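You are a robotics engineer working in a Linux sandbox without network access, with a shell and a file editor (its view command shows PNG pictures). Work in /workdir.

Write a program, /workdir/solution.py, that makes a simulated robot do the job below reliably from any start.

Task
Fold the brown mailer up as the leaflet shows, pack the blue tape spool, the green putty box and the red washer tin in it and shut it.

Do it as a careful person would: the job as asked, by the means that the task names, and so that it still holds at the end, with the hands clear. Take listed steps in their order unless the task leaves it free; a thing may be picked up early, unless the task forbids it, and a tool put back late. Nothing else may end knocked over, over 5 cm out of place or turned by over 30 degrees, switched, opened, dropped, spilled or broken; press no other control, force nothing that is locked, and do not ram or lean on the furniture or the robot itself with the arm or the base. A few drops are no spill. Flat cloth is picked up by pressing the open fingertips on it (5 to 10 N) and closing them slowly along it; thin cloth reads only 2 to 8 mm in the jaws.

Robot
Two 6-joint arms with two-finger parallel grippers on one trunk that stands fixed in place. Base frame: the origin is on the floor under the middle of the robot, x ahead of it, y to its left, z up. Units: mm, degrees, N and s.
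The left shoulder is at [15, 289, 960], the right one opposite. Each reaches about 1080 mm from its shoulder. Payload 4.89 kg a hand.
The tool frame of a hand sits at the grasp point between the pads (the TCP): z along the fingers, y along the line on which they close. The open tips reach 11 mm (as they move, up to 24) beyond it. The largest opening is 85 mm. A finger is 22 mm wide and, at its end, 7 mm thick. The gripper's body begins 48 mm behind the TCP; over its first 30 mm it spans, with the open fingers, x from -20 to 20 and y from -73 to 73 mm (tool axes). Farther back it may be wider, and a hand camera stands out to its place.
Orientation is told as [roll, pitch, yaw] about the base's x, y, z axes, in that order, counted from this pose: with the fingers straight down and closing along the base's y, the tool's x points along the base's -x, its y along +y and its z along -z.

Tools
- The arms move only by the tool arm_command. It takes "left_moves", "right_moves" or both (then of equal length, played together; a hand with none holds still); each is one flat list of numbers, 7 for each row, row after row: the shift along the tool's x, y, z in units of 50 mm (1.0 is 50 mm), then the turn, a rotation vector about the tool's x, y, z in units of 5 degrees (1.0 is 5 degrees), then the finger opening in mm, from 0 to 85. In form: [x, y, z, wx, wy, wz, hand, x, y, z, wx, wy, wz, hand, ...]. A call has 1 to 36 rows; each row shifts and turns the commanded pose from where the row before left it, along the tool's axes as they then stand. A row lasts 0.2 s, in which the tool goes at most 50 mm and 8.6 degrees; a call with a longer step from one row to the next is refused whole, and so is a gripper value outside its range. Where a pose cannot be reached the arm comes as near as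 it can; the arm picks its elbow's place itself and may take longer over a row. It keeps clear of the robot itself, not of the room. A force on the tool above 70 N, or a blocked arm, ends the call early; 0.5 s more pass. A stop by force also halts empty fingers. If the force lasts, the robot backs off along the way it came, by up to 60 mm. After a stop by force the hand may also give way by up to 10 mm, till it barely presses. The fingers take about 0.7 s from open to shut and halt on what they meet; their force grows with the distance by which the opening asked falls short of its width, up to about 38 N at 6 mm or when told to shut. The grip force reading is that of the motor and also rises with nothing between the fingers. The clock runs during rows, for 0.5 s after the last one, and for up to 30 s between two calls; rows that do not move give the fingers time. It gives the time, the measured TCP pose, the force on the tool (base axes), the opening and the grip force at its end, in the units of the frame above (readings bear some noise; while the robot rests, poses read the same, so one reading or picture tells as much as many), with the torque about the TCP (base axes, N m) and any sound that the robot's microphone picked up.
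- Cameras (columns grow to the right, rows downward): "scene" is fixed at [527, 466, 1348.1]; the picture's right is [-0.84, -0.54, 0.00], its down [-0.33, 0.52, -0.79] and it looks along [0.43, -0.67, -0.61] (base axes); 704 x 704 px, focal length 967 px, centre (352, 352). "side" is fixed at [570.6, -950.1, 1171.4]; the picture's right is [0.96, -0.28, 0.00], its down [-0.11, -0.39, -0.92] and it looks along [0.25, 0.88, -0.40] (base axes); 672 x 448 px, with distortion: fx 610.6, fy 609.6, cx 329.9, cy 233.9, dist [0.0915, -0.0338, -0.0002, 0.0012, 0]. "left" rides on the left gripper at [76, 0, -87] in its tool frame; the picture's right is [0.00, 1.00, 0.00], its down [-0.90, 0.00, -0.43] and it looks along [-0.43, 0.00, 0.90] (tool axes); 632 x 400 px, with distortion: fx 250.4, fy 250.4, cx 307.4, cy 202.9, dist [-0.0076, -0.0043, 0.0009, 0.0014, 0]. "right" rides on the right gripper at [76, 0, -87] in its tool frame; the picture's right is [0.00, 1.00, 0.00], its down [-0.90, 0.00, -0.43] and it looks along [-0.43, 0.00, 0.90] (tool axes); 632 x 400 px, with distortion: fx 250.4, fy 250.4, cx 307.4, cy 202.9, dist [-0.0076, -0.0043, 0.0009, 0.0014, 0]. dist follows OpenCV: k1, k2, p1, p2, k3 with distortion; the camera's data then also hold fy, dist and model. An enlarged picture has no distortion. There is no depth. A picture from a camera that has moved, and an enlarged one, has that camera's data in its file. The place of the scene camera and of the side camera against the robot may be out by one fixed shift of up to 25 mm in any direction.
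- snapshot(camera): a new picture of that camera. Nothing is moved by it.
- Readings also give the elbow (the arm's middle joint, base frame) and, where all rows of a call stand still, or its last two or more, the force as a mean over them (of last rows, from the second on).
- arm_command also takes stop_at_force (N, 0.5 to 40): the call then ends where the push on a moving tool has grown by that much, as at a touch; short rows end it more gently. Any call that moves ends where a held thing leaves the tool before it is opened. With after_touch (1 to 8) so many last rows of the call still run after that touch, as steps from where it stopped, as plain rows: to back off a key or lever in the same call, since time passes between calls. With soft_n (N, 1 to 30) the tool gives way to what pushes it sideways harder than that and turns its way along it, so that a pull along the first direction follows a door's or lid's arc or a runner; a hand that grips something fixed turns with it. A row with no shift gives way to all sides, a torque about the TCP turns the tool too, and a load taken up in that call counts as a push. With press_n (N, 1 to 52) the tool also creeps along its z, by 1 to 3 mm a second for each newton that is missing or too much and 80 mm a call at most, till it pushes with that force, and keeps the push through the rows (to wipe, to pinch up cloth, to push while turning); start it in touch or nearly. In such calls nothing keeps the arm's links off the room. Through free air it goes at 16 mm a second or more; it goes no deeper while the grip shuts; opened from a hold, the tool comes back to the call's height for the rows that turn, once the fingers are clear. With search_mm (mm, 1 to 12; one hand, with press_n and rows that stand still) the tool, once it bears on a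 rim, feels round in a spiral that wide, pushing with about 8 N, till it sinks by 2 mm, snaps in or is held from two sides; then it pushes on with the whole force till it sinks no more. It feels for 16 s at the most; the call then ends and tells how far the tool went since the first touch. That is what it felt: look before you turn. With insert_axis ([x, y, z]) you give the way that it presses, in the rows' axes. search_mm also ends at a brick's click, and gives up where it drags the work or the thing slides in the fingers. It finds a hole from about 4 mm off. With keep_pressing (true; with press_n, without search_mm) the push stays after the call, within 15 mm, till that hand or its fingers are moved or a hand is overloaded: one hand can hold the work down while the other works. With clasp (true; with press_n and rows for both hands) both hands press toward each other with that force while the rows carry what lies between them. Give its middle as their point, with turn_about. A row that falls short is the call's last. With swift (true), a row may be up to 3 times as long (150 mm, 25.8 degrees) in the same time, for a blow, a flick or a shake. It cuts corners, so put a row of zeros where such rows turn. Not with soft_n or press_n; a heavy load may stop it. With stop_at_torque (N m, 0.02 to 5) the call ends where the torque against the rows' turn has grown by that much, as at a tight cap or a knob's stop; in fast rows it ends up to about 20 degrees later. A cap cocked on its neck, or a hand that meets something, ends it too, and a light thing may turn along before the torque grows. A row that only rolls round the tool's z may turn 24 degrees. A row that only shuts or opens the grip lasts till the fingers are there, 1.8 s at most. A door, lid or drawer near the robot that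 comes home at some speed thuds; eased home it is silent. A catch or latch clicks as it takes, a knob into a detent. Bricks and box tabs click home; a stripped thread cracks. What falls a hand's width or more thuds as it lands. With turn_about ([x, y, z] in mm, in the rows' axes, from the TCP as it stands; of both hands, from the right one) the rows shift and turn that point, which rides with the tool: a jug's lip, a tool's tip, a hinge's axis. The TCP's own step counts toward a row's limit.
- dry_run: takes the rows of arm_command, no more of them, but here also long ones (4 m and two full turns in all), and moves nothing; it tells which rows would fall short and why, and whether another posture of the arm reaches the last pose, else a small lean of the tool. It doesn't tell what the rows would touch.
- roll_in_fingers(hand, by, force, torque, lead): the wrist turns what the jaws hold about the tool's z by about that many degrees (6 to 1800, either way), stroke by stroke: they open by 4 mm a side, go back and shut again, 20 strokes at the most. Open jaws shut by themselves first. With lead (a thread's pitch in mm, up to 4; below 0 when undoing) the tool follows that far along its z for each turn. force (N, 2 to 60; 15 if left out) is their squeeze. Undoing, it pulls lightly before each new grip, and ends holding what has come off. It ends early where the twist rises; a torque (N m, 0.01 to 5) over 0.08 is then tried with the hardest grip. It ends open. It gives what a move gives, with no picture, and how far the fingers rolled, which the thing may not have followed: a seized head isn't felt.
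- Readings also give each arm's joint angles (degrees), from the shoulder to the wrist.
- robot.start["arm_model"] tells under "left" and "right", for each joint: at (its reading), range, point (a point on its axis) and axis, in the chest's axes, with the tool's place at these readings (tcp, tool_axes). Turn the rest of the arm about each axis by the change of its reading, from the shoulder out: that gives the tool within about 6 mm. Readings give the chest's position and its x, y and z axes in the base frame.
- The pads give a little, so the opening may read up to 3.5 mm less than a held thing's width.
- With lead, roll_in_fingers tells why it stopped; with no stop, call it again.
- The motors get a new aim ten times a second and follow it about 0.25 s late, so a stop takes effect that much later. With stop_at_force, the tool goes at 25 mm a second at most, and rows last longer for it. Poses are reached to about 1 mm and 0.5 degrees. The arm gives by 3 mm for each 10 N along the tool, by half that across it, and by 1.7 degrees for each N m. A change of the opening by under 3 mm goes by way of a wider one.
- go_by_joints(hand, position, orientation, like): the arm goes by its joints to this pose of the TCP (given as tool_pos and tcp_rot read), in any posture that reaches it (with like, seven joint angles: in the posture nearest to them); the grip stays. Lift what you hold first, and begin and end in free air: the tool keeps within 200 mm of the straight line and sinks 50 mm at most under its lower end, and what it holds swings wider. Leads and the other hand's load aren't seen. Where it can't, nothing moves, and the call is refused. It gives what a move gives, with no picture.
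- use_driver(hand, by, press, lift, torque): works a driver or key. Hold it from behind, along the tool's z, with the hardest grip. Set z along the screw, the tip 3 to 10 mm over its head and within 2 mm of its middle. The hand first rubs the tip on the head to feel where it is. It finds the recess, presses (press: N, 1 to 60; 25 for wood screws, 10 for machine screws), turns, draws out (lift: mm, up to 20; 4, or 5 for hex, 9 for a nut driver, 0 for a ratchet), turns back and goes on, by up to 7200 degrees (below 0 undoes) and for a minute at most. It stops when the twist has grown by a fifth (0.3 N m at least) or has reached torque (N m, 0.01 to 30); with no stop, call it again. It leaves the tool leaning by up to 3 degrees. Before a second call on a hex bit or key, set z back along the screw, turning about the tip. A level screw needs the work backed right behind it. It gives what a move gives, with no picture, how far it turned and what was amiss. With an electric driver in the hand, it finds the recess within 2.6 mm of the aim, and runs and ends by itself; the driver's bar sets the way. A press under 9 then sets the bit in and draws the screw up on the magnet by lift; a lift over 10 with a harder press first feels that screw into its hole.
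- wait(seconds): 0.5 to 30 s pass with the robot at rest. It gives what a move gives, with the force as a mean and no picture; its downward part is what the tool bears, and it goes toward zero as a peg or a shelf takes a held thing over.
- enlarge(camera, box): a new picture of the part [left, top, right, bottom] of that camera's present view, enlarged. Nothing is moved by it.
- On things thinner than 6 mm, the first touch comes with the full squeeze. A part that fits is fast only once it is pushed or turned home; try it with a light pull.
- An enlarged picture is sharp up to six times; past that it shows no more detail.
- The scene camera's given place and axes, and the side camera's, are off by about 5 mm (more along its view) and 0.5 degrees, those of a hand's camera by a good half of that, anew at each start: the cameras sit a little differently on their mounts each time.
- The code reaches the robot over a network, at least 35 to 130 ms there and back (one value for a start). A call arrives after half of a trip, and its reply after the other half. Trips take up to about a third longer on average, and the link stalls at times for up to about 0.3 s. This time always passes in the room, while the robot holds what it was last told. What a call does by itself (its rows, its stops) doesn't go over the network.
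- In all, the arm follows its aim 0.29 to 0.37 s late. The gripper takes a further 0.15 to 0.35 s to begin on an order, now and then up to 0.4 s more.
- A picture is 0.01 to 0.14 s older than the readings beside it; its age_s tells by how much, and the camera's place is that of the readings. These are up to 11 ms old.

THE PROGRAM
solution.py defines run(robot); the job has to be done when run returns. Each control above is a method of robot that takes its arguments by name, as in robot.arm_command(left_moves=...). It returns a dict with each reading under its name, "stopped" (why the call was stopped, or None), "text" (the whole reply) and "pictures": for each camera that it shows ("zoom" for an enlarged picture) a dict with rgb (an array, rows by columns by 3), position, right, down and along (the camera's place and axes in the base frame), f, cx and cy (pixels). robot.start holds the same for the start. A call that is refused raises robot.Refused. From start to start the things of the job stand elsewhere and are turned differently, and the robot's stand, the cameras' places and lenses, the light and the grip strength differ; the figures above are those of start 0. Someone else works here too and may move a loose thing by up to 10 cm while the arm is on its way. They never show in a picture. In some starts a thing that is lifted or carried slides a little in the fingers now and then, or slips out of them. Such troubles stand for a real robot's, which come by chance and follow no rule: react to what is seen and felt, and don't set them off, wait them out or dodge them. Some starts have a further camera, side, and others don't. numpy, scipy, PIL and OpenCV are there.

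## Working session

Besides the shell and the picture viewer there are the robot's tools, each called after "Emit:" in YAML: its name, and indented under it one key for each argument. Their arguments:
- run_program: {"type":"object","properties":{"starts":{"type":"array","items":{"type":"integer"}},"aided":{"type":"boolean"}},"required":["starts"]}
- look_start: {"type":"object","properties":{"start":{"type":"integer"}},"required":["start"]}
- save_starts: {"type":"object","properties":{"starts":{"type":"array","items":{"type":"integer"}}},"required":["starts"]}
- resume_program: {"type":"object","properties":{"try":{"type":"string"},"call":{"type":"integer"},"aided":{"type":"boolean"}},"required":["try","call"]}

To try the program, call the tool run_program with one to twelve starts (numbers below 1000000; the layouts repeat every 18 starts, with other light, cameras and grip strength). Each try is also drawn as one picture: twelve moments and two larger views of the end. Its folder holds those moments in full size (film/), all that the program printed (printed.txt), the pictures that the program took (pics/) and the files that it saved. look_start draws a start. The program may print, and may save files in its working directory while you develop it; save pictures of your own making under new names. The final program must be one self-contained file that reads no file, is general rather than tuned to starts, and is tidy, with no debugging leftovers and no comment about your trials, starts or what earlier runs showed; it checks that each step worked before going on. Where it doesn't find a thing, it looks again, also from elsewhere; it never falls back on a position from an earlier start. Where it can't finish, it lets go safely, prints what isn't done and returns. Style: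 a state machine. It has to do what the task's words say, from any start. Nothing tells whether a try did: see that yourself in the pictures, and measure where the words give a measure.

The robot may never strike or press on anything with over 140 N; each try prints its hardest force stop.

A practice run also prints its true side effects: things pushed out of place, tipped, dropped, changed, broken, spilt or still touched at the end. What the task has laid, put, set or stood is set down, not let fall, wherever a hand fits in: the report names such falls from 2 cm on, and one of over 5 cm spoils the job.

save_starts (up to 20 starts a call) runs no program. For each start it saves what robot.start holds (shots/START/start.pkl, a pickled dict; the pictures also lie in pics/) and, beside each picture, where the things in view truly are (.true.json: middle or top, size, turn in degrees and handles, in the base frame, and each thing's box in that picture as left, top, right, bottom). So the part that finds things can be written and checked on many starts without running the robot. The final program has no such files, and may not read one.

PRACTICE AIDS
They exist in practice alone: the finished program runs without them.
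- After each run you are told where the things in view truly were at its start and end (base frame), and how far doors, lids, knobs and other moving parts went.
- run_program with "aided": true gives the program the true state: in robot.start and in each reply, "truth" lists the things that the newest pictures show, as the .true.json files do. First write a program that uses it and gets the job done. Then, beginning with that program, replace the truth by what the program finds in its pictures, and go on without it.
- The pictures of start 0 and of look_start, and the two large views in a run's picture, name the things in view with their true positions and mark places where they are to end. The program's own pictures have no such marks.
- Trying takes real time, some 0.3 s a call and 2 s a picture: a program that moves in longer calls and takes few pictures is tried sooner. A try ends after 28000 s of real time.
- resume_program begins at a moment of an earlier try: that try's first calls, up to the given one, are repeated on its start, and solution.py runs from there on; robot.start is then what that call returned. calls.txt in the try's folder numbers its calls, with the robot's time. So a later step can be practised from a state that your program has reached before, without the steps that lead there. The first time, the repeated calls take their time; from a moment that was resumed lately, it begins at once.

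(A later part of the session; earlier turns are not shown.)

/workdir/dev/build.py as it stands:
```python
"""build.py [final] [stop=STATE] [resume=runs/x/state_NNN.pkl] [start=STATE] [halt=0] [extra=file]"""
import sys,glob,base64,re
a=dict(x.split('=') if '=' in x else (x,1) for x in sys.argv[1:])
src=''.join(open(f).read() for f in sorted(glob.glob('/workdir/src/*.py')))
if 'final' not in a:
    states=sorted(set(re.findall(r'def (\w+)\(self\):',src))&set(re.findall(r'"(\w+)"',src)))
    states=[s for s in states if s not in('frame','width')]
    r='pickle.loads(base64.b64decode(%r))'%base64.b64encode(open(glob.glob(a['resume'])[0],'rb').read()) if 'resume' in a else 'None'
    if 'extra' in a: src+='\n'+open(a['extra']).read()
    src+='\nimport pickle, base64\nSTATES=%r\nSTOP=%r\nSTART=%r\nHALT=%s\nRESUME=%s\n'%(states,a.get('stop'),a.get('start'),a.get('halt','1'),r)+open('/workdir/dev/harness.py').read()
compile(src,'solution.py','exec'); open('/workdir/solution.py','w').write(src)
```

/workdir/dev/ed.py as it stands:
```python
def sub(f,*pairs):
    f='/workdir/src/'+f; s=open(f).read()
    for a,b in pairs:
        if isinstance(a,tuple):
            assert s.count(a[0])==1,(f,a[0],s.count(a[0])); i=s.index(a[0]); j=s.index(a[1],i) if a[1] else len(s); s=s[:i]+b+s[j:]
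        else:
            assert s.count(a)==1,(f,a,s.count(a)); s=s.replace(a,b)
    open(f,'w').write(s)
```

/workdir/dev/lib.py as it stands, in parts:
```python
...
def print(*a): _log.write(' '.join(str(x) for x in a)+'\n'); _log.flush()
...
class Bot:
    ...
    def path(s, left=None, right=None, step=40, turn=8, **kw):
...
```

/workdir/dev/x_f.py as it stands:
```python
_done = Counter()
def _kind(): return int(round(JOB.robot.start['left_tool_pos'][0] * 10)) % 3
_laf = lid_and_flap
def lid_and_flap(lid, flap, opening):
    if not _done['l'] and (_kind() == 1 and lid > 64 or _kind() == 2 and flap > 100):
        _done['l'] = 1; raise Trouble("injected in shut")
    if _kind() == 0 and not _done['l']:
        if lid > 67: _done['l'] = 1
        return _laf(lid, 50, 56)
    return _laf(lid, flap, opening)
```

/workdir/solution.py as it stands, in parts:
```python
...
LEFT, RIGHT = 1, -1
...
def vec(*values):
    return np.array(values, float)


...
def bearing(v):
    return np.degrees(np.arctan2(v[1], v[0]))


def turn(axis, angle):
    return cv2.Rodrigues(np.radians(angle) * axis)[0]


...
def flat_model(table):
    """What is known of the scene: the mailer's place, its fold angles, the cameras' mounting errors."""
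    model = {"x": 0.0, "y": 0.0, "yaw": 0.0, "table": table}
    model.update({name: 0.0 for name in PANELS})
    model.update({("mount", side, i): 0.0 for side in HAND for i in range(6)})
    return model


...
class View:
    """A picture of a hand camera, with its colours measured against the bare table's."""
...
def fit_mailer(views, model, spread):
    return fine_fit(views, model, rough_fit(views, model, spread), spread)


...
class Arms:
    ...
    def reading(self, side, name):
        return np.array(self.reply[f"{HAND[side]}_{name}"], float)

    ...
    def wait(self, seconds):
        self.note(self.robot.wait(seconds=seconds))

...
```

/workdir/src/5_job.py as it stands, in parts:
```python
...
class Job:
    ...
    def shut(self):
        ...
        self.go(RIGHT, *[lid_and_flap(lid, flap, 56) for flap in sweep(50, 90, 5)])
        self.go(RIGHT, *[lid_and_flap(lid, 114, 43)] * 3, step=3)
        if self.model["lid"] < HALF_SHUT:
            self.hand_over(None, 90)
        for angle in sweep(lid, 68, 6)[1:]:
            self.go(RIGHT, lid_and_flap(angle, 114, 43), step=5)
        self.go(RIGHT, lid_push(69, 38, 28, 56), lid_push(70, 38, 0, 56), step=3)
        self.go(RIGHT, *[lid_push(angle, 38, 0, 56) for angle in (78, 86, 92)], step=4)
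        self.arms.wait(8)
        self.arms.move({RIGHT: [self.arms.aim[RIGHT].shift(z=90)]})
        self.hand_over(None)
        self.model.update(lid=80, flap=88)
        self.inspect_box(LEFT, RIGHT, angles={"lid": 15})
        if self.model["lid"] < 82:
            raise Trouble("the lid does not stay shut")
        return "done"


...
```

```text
truly, at the start (base frame, mm): brown mailer middle [717.0, -97.0, 721.0], turned -91.0 degrees; blue tape spool middle [913.0, 81.0, 728.0], turned -70.0 degrees; brown mailer inside top [721.0, -97.0, 723.0], turned -91.0 degrees; green putty box middle [876.0, -390.0, 729.0], turned 166.0 degrees; red washer tin middle [888.0, 267.0, 728.0], turned 99.0 degrees; brown mailer right front ear middle [633.0, -209.0, 721.0], turned to -0.0 degrees (shut 90.0, open 0.0); brown mailer left inner wall middle [721.0, 90.0, 721.0], turned to 0.0 degrees (shut 90.0, open 0.0); brown mailer right wall top middle [714.0, -252.0, 721.0], turned to 0.0 degrees (shut 90.0, open 0.0); brown mailer right inner wall middle [713.0, -283.0, 721.0], turned to 0.0 degrees (shut 90.0, open 0.0); brown mailer left wall top middle [720.0, 58.0, 721.0], turned to 0.0 degrees (shut 90.0, open 0.0); brown mailer right outer wall middle [714.0, -219.0, 721.0], turned to -0.0 degrees (shut 90.0, open 0.0); brown mailer left outer wall middle [719.0, 26.0, 721.0], turned to -0.0 degrees (shut 90.0, open 0.0); brown mailer left front ear middle [638.0, 18.0, 721.0], turned to -0.0 degrees (shut 90.0, open 0.0); brown mailer front wall middle [634.0, -95.0, 721.0], turned to -0.0 degrees (shut 90.0, open 0.0); yellow screen middle [787.0, 405.0, 741.0], turned -90.0 degrees; brown mailer right back ear middle [796.0, -212.0, 721.0], turned to 0.0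 degrees (shut 90.0, open 0.0)
truly, at the end (base frame, mm): brown mailer middle [682.0, -167.0, 721.0], turned -92.0 degrees; blue tape spool middle [710.0, -124.0, 731.0], turned -53.0 degrees; brown mailer inside top [686.0, -167.0, 723.0], turned -92.0 degrees; green putty box middle [680.0, -224.0, 732.0], turned -177.0 degrees; red washer tin middle [665.0, -168.0, 731.0], turned 110.0 degrees; brown mailer right wall top middle [679.0, -257.0, 780.0], turned to 81.9 degrees (shut 90.0, open 0.0); brown mailer left wall top middle [685.0, -77.0, 780.0], turned to 85.5 degrees (shut 90.0, open 0.0); brown mailer right outer wall middle [679.0, -260.0, 751.0], turned to 89.6 degrees (shut 90.0, open 0.0); brown mailer right lid wing middle [680.0, -249.0, 756.0], turned to 89.7 degrees (shut 90.0, open 0.0); brown mailer right inner wall middle [680.0, -253.0, 752.0], turned to 97.4 degrees (shut 90.0, open 0.0); brown mailer right front ear middle [646.0, -256.0, 752.0], turned to 89.4 degrees (shut 90.0, open 0.0); brown mailer left outer wall middle [685.0, -73.0, 751.0], turned to 89.5 degrees (shut 90.0, open 0.0); brown mailer right back ear middle [709.0, -258.0, 749.0], turned to 89.5 degrees (shut 90.0, open 0.0); brown mailer left front ear middle [652.0, -76.0, 752.0], turned to 89.5 degrees (shut 90.0, open 0.0); brown mailer left lid wing middle [685.0, -86.0, 756.0], turned to 93.2 degrees (shut 90.0, open 0.0); brown mailer left inner wall middle [685.0, -81.0, 752.0], turned to 93.7 degrees (shut 90.0, open 0.0)
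truly, parts that move: brown mailer right front ear turns from 90 (shut) to 0 (open) degrees: -0 at the start, -0 to 153.6 on the way, 89.4 at the end; brown mailer left inner wall turns from 90 (shut) to 0 (open) degrees: 0 at the start, 0 to 109.4 on the way, 93.7 at the end; brown mailer right wall top turns from 90 (shut) to 0 (open) degrees: 0 at the start, -0.2 to 90.8 on the way, 81.9 at the end; brown mailer right inner wall turns from 90 (shut) to 0 (open) degrees: 0 at the start, 0 to 109.9 on the way, 97.4 at the end; brown mailer left wall top turns from 90 (shut) to 0 (open) degrees: 0 at the start, 0 to 99.2 on the way, 85.5 at the end; brown mailer right outer wall turns from 90 (shut) to 0 (open) degrees: -0 at the start, -0 to 90.4 on the way, 89.6 at the end; brown mailer left outer wall turns from 90 (shut) to 0 (open) degrees: -0 at the start, -0 to 90.4 on the way, 89.5 at the end; brown mailer left front ear turns from 90 (shut) to 0 (open) degrees: -0 at the start, -0 to 151 on the way, 89.5 at the end
shut: the lid does not stay shut
The mailer is folded, packed and shut.

start 209: the program ran to its end; ended at 627 s after 300 calls; force stops 0; side effects: none; picture: runs/061_start209/film.png
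truly, at the start (base frame, mm): brown mailer middle [754.0, -132.0, 721.0], turned -90.0 degrees; blue tape spool middle [941.0, 179.0, 728.0], turned -83.0 degrees; brown mailer inside top [758.0, -132.0, 723.0], turned -90.0 degrees; green putty box middle [895.0, -365.0, 729.0], turned -50.0 degrees; red washer tin middle [926.0, 70.0, 728.0], turned 70.0 degrees; brown mailer right front ear middle [671.0, -245.0, 721.0], turned to -0.0 degrees (shut 90.0, open 0.0); brown mailer front wall middle [671.0, -131.0, 721.0], turned to 0.0 degrees (shut 90.0, open 0.0); brown mailer right wall top middle [753.0, -287.0, 721.0], turned to 0.0 degrees (shut 90.0, open 0.0); brown mailer right inner wall middle [752.0, -318.0, 721.0], turned to 0.0 degrees (shut 90.0, open 0.0); brown mailer right outer wall middle [753.0, -254.0, 721.0], turned to -0.0 degrees (shut 90.0, open 0.0); brown mailer left front ear middle [673.0, -18.0, 721.0], turned to -0.0 degrees (shut 90.0, open 0.0); brown mailer left inner wall middle [755.0, 55.0, 721.0], turned to 0.0 degrees (shut 90.0, open 0.0); brown mailer left wall top middle [755.0, 23.0, 721.0], turned to 0.0 degrees (shut 90.0, open 0.0); brown mailer left outer wall middle [754.0, -9.0, 721.0], turned to -0.0 degrees (shut 90.0, open 0.0); brown mailer right back ear middle [835.0, -246.0, 721.0], turned to 0.0 degrees (shut 90.0, open 0.0)
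truly, at the end (base frame, mm): brown mailer middle [691.0, -167.0, 721.0], turned -90.0 degrees; blue tape spool middle [715.0, -126.0, 731.0], turned -69.0 degrees; brown mailer inside top [695.0, -167.0, 723.0], turned -90.0 degrees; green putty box middle [690.0, -227.0, 732.0], turned 4.0 degrees; red washer tin middle [671.0, -170.0, 731.0], turned 92.0 degrees; brown mailer right wall top middle [691.0, -257.0, 780.0], turned to 86.1 degrees (shut 90.0, open 0.0); brown mailer left wall top middle [692.0, -77.0, 780.0], turned to 84.7 degrees (shut 90.0, open 0.0); brown mailer right outer wall middle [691.0, -261.0, 751.0], turned to 89.5 degrees (shut 90.0, open 0.0); brown mailer left outer wall middle [692.0, -74.0, 751.0], turned to 89.5 degrees (shut 90.0, open 0.0); brown mailer right lid wing middle [691.0, -249.0, 756.0], turned to 90.0 degrees (shut 90.0, open 0.0); brown mailer left lid wing middle [692.0, -85.0, 756.0], turned to 90.7 degrees (shut 90.0, open 0.0); brown mailer left front ear middle [658.0, -77.0, 752.0], turned to 89.4 degrees (shut 90.0, open 0.0); brown mailer right front ear middle [657.0, -257.0, 752.0], turned to 89.7 degrees (shut 90.0, open 0.0); brown mailer left inner wall middle [692.0, -81.0, 752.0], turned to 94.5 degrees (shut 90.0, open 0.0); brown mailer right inner wall middle [691.0, -254.0, 751.0], turned to 93.2 degrees (shut 90.0, open 0.0); brown mailer right back ear middle [720.0, -257.0, 749.0], turned to 89.5 degrees (shut 90.0, open 0.0)
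truly, parts that move: brown mailer right front ear turns from 90 (shut) to 0 (open) degrees: -0 at the start, -0 to 151.3 on the way, 89.7 at the end; brown mailer front wall turns from 90 (shut) to 0 (open) degrees: 0 at the start, -0.2 to 89.4 on the way, 83.3 at the end; brown mailer right wall top turns from 90 (shut) to 0 (open) degrees: 0 at the start, -0.2 to 90.4 on the way, 86.1 at the end; brown mailer right inner wall turns from 90 (shut) to 0 (open) degrees: 0 at the start, 0 to 104.3 on the way, 93.2 at the end; brown mailer right outer wall turns from 90 (shut) to 0 (open) degrees: -0 at the start, -0 to 90.4 on the way, 89.5 at the end; brown mailer left front ear turns from 90 (shut) to 0 (open) degrees: -0 at the start, -0 to 150.4 on the way, 89.4 at the end; brown mailer left inner wall turns from 90 (shut) to 0 (open) degrees: 0 at the start, 0 to 109.2 on the way, 94.5 at the end; brown mailer left wall top turns from 90 (shut) to 0 (open) degrees: 0 at the start, -0.2 to 99 on the way, 84.7 at the end
The mailer is folded, packed and shut.

start 210: the program ran to its end; ended at 663 s after 320 calls; force stops 0; side effects: none; picture: runs/061_start210/film.png
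truly, at the start (base frame, mm): brown mailer middle [688.0, -134.0, 721.0], turned -107.0 degrees; blue tape spool middle [723.0, 144.0, 728.0], turned -110.0 degrees; brown mailer inside top [692.0, -135.0, 723.0], turned -107.0 degrees; green putty box middle [1036.0, -411.0, 729.0], turned 0.0 degrees; red washer tin middle [880.0, 63.0, 728.0], turned 29.0 degrees; brown mailer right inner wall middle [633.0, -312.0, 721.0], turned to 0.0 degrees (shut 90.0, open 0.0); brown mailer right wall top middle [642.0, -282.0, 721.0], turned to 0.0 degrees (shut 90.0, open 0.0); brown mailer right back ear middle [732.0, -267.0, 721.0], turned to 0.0 degrees (shut 90.0, open 0.0); brown mailer right outer wall middle [652.0, -251.0, 721.0], turned to -0.0 degrees (shut 90.0, open 0.0); brown mailer right lid wing middle [815.0, -282.0, 721.0], turned to 0.0 degrees (shut 90.0, open 0.0); brown mailer right front ear middle [577.0, -218.0, 721.0], turned to -0.0 degrees (shut 90.0, open 0.0); brown mailer back wall middle [768.0, -159.0, 721.0], turned to -0.0 degrees (shut 90.0, open 0.0); brown mailer lid middle [845.0, -183.0, 721.0], turned to -0.0 degrees (shut 90.0, open 0.0); brown mailer front wall middle [610.0, -109.0, 721.0], turned to 0.0 degrees (shut 90.0, open 0.0); brown mailer tuck flap middle [920.0, -207.0, 721.0], turned to -0.0 degrees (shut 90.0, open 0.0); brown mailer left front ear middle [645.0, -1.0, 721.0], turned to -0.0 degrees (shut 90.0, open 0.0)
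truly, at the end (base frame, mm): brown mailer middle [676.0, -167.0, 721.0], turned -90.0 degrees; blue tape spool middle [701.0, -127.0, 731.0], turned -87.0 degrees; brown mailer inside top [680.0, -167.0, 723.0], turned -90.0 degrees; green putty box middle [677.0, -224.0, 732.0], turned 3.0 degrees; red washer tin middle [656.0, -173.0, 731.0], turned 52.0 degrees; brown mailer right wall top middle [676.0, -258.0, 780.0], turned to 89.4 degrees (shut 90.0, open 0.0); brown mailer left wall top middle [675.0, -77.0, 780.0], turned to 86.5 degrees (shut 90.0, open 0.0); brown mailer right outer wall middle [676.0, -261.0, 751.0], turned to 89.5 degrees (shut 90.0, open 0.0); brown mailer left outer wall middle [675.0, -74.0, 751.0], turned to 89.5 degrees (shut 90.0, open 0.0); brown mailer left lid wing middle [676.0, -85.0, 756.0], turned to 89.3 degrees (shut 90.0, open 0.0); brown mailer right lid wing middle [677.0, -249.0, 756.0], turned to 90.4 degrees (shut 90.0, open 0.0); brown mailer left front ear middle [642.0, -77.0, 752.0], turned to 89.4 degrees (shut 90.0, open 0.0); brown mailer right front ear middle [642.0, -258.0, 752.0], turned to 89.4 degrees (shut 90.0, open 0.0); brown mailer left inner wall middle [675.0, -81.0, 751.0], turned to 92.8 degrees (shut 90.0, open 0.0); brown mailer right inner wall middle [676.0, -254.0, 751.0], turned to 89.9 degrees (shut 90.0, open 0.0); brown mailer right back ear middle [706.0, -257.0, 749.0], turned to 89.5 degrees (shut 90.0, open 0.0)
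truly, parts that move: brown mailer right inner wall turns from 90 (shut) to 0 (open) degrees: 0 at the start, 0 to 108.9 on the way, 89.9 at the end; brown mailer right wall top turns from 90 (shut) to 0 (open) degrees: 0 at the start, -0.2 to 97.7 on the way, 89.4 at the end; brown mailer right back ear turns from 90 (shut) to 0 (open) degrees: 0 at the start, -36.8 to 147.8 on the way, 89.5 at the end; brown mailer right outer wall turns from 90 (shut) to 0 (open) degrees: -0 at the start, -0 to 90.4 on the way, 89.5 at the end; brown mailer right lid wing turns from 90 (shut) to 0 (open) degrees: 0 at the start, 0 to 153.4 on the way, 90.4 at the end; brown mailer right front ear turns from 90 (shut) to 0 (open) degrees: -0 at the start, -0 to 153.7 on the way, 89.4 at the end; brown mailer back wall turns from 90 (shut) to 0 (open) degrees: -0 at the start, -0.2 to 151.1 on the way, 91.3 at the end; brown mailer lid turns from 90 (shut) to 0 (open) degrees: -0 at the start, -4.3 to 91.2 on the way, 91.2 at the end
The mailer is folded, packed and shut.

start 211: the program ran to its end; ended at 655 s after 346 calls; force stops 0; side effects: none; picture: runs/061_start211/film.png
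truly, at the start (base frame, mm): brown mailer middle [778.0, -160.0, 721.0], turned -119.0 degrees; blue tape spool middle [762.0, 104.0, 728.0], turned 10.0 degrees; brown mailer inside top [782.0, -162.0, 723.0], turned -119.0 degrees; green putty box middle [1044.0, -368.0, 729.0], turned -34.0 degrees; red washer tin middle [981.0, 3.0, 728.0], turned -18.0 degrees; brown mailer right inner wall middle [688.0, -323.0, 721.0], turned to 0.0 degrees (shut 90.0, open 0.0); brown mailer right wall top middle [703.0, -295.0, 721.0], turned to 0.0 degrees (shut 90.0, open 0.0); yellow screen middle [787.0, 355.0, 741.0], turned -90.0 degrees; brown mailer right outer wall middle [719.0, -267.0, 721.0], turned to -0.0 degrees (shut 90.0, open 0.0); brown mailer right front ear middle [652.0, -219.0, 721.0], turned to -0.0 degrees (shut 90.0, open 0.0); yellow screen middle [845.0, 355.0, 741.0], turned -90.0 degrees; brown mailer right back ear middle [795.0, -298.0, 721.0], turned to 0.0 degrees (shut 90.0, open 0.0); screen board middle [845.0, 355.0, 729.0], turned -90.0 degrees; red nozzle middle [730.0, 466.0, 731.0], turned -90.0 degrees; yellow screen middle [903.0, 355.0, 741.0], turned -90.0 degrees; flush cap middle [805.0, 450.0, 733.0], turned -90.0 degrees
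truly, at the end (base frame, mm): brown mailer middle [680.0, -170.0, 721.0], turned -90.0 degrees; blue tape spool middle [704.0, -130.0, 731.0], turned 37.0 degrees; brown mailer inside top [684.0, -170.0, 723.0], turned -90.0 degrees; green putty box middle [681.0, -201.0, 732.0], turned 0.0 degrees; red washer tin middle [674.0, -195.0, 749.0], turned 6.0 degrees; brown mailer left wall top middle [680.0, -80.0, 780.0], turned to 85.4 degrees (shut 90.0, open 0.0); brown mailer right wall top middle [679.0, -260.0, 780.0], turned to 86.1 degrees (shut 90.0, open 0.0); brown mailer left outer wall middle [680.0, -76.0, 751.0], turned to 89.5 degrees (shut 90.0, open 0.0); brown mailer right outer wall middle [679.0, -263.0, 751.0], turned to 89.5 degrees (shut 90.0, open 0.0); brown mailer left lid wing middle [680.0, -88.0, 756.0], turned to 89.3 degrees (shut 90.0, open 0.0); brown mailer right lid wing middle [680.0, -252.0, 756.0], turned to 88.9 degrees (shut 90.0, open 0.0); brown mailer left front ear middle [646.0, -80.0, 752.0], turned to 89.7 degrees (shut 90.0, open 0.0); brown mailer left inner wall middle [680.0, -84.0, 752.0], turned to 93.8 degrees (shut 90.0, open 0.0); brown mailer right front ear middle [646.0, -260.0, 752.0], turned to 89.7 degrees (shut 90.0, open 0.0); brown mailer right inner wall middle [679.0, -256.0, 751.0], turned to 93.1 degrees (shut 90.0, open 0.0); brown mailer left back ear middle [709.0, -80.0, 749.0], turned to 89.5 degrees (shut 90.0, open 0.0)
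truly, parts that move: brown mailer right inner wall turns from 90 (shut) to 0 (open) degrees: 0 at the start, 0 to 109.5 on the way, 93.1 at the end; brown mailer right wall top turns from 90 (shut) to 0 (open) degrees: 0 at the start, -0.1 to 90.9 on the way, 86.1 at the end; brown mailer right outer wall turns from 90 (shut) to 0 (open) degrees: -0 at the start, -0 to 90.4 on the way, 89.5 at the end; brown mailer right front ear turns from 90 (shut) to 0 (open) degrees: -0 at the start, -0 to 156.1 on the way, 89.7 at the end; brown mailer right back ear turns from 90 (shut) to 0 (open) degrees: 0 at the start, -36.5 to 146.9 on the way, 89.5 at the end; brown mailer back wall turns from 90 (shut) to 0 (open) degrees: -0 at the start, -0.2 to 151.2 on the way, 91.3 at the end; brown mailer right lid wing turns from 90 (shut) to 0 (open) degrees: 0 at the start, 0 to 149.1 on the way, 88.9 at the end; brown mailer left front ear turns from 90 (shut) to 0 (open) degrees: -0 at the start, -0 to 157.6 on the way, 89.7 at the end
The mailer is folded, packed and shut.
```

```bash
cd /workdir; ls runs/061_start208 runs/061_start208/film; ls runs/061_start208/pics | tail -12; tail -5 runs/061_start208/calls.txt | cut -c1-200; python3 - <<'EOF'
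from PIL import Image, ImageDraw
import glob
S=Image.new('RGB',(4*330,3*300))
for i,d in enumerate(sorted(glob.glob('runs/061_start*'))):
    fs=sorted(glob.glob(d+'/pics/*_left.png'))
    im=Image.open(fs[-1]).crop((310,30,570,266)).resize((330,300),Image.LANCZOS)
    ImageDraw.Draw(im).text((4,4),d[-3:],fill='yellow')
    S.paste(im,((i%4)*330,(i//4)*300))
S.save('m.png')
EOF
```

```text
runs/061_start208:
calls.txt
film
film.png
pics
printed.txt
solution.py

runs/061_start208/film:
00_0s.png
01_31s.png
02_54s.png
03_90s.png
04_124s.png
05_165s.png
06_235s.png
07_291s.png
08_360s.png
09_445s.png
10_551s.png
11_680s.png
334_left.json
334_left.png
335_right.json
335_right.png
337_left.json
337_left.png
338_right.json
338_right.png
359_left.json
359_left.png
360_right.json
360_right.png
312 675.2 s arm_command
313 676.9 s arm_command
314 680.0 s arm_command
315 680.0 s snapshot
316 680.2 s snapshot
```

View /workdir/m.png

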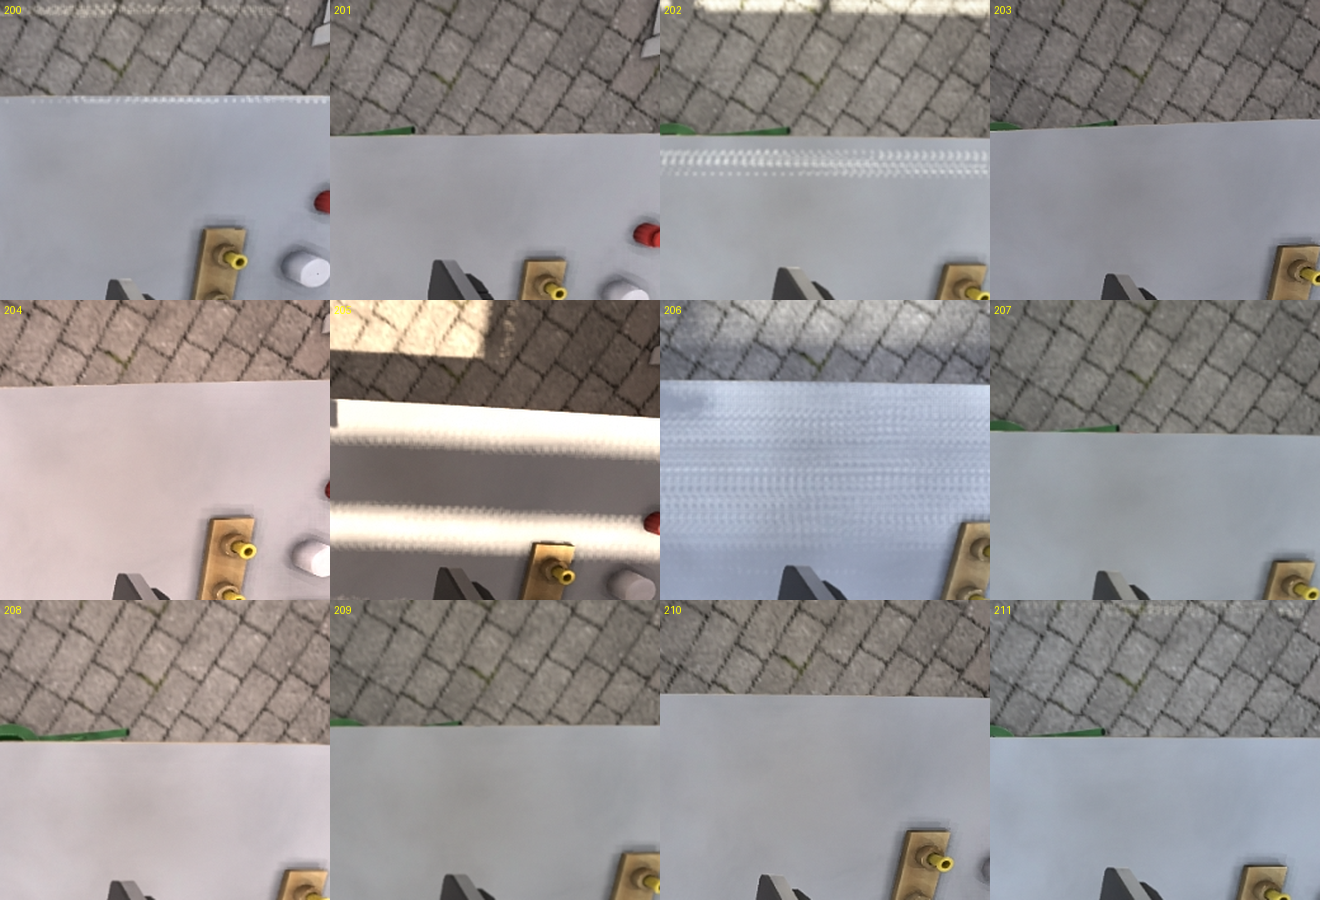

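```bash
cd /workdir; cat > dev/ends.py <<'EOF'
from PIL import Image, ImageDraw
import glob,sys
files=[(d[-3:],sorted(glob.glob(d+'/pics/*_left.png'))[-1]) for d in sorted(glob.glob('/workdir/runs/%s_start*'%sys.argv[1]))]+[(f[-12:],f) for f in sys.argv[2:]]
S=Image.new('RGB',(4*290,((len(files)+3)//4)*190))
for i,(n,f) in enumerate(files):
    im=Image.open(f).crop((0,100,232,252) if 'left' in f else (390,100,622,252)).resize((290,190),Image.LANCZOS)
    ImageDraw.Draw(im).text((4,4),n,fill='yellow')
    S.paste(im,((i%4)*290,(i//4)*190))
S.save('/workdir/m.png')
EOF
P=runs/061_start208/pics; python3 dev/ends.py 061 $P/334_left.png $P/335_right.png $P/337_left.png $P/360_right.png
```

```text
(no output)
```

View /workdir/m.png

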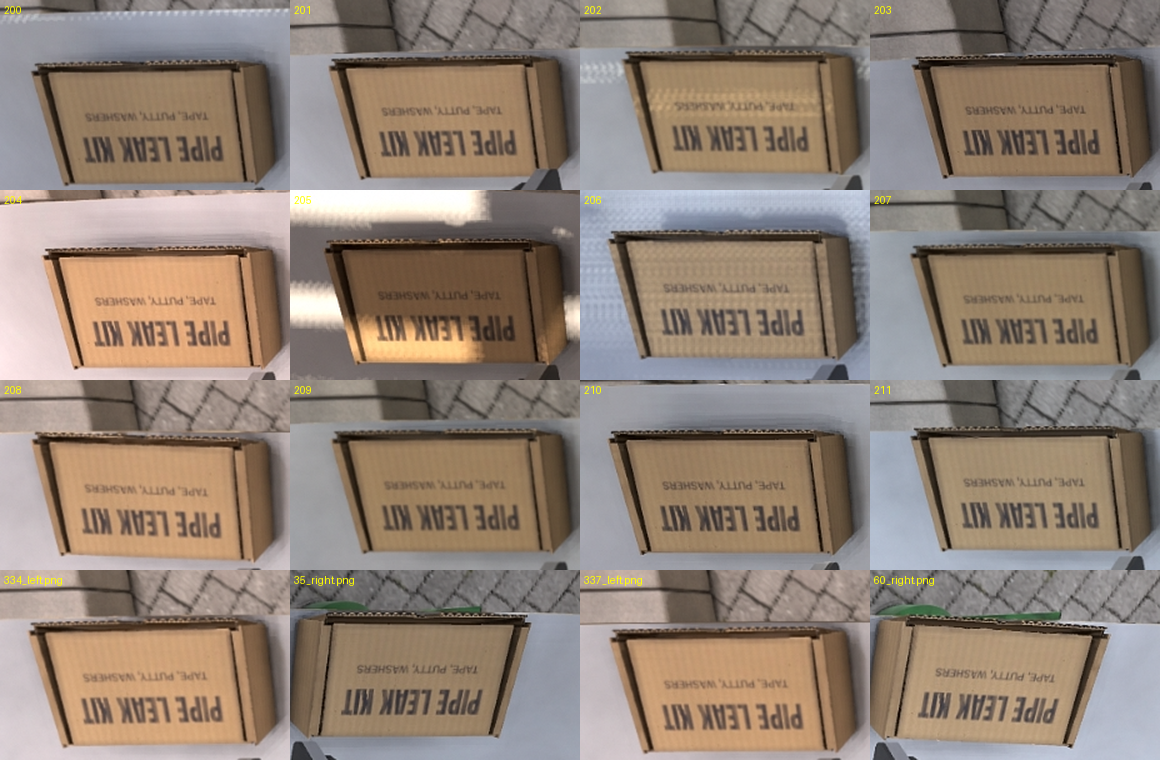

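```bash
cd /workdir; cat > dev/t30.py <<'EOF'
import sys,glob,json,numpy as np
sys.path.insert(0,'/workdir')
from PIL import Image
import solution as S
def load(f):
    p=json.load(open(f[:-3]+'json')); p['rgb']=np.array(Image.open(f).convert('RGB')); return p
cases=[]
for d in sorted(glob.glob('runs/061_start*'))+['runs/060_start100','runs/060_start109','runs/059_start109']:
    cases.append((d[5:],sorted(glob.glob(d+'/pics/*_left.png'))[-1],sorted(glob.glob(d+'/pics/*_right.png'))[-1]))
cases.append(('208 first','runs/061_start208/pics/334_left.png','runs/061_start208/pics/335_right.png'))
for n,fl,fr in cases:
    L,R=load(fl),load(fr); a,b=np.array(L['position']),np.array(R['position'])
    m=S.flat_model(720); yaw=S.bearing(a-b)-90; c=(a+b)/2+S.turn(S.Z,yaw)@S.vec(70,0,0)
    m.update({k:90 for k in S.PANELS if not isinstance(k,str)},x=c[0],y=c[1],yaw=yaw,front=86,back=87,flap=88)
    V=[S.View(L,1,m),S.View(R,-1,m)]; out=[]
    for prior in (80,90):
        f,q=S.fit_mailer(V,{**m,'lid':prior},{**S.PLACE,'front':.7,'back':.7,'lid':15}); out.append('%.1f q%.2f'%(f['lid'],q))
    print(n,out)
prev=None
for f in sorted(glob.glob('runs/061_start205/pics/*_left.json')):
    p=np.int32(json.load(open(f))['position']); print(f[-13:-10],p[:2],end='; ')
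EOF
python3 dev/t30.py
```

```text
061_start200 ['82.4 q0.46', '82.6 q0.45']
061_start201 ['86.8 q0.54', '86.9 q0.54']
061_start202 ['85.0 q0.79', '85.1 q0.78']
061_start203 ['85.6 q0.70', '85.7 q0.70']
061_start204 ['86.0 q0.46', '86.1 q0.45']
061_start205 ['84.1 q0.46', '85.2 q0.50']
061_start206 ['81.9 q0.42', '81.9 q0.43']
061_start207 ['86.0 q0.90', '86.0 q0.90']
061_start208 ['86.5 q0.62', '86.6 q0.62']
061_start209 ['80.8 q0.61', '89.1 q0.71']
061_start210 ['85.2 q0.59', '85.2 q0.59']
061_start211 ['83.1 q0.75', '92.3 q0.78']
060_start100 ['58.0 q0.60', '58.0 q0.61']
060_start109 ['58.1 q0.45', '58.2 q0.45']
059_start109 ['61.3 q0.61', '61.3 q0.60']
208 first ['83.7 q0.55', '83.8 q0.55']
000 [596 264]; 002 [681 128]; 020 [568  48]; 031 [533  44]; 042 [530  36]; 047 [610 -95]; 049 [607 -96]; 052 [610 -96]; 054 [610 -95]; 116 [619  45]; 126 [705  46]; 128 [617  48]; 158 [617  49]; 191 [615  38]; 197 [761 202]; 201 [745 208]; 216 [615  40]; 228 [620  39]; 235 [619 118]; 253 [618  38]; 260 [575 218]; 272 [576 217]; 289 [582 137]; 300 [586 139]; 307 [732 138]; 311 [809 110]; 325 [589 137]; 331 [586 140]; 343 [585 139]; 353 [580 141]; 365 [577 141]; 378 [592 142]; 415 [600 141]; 
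```

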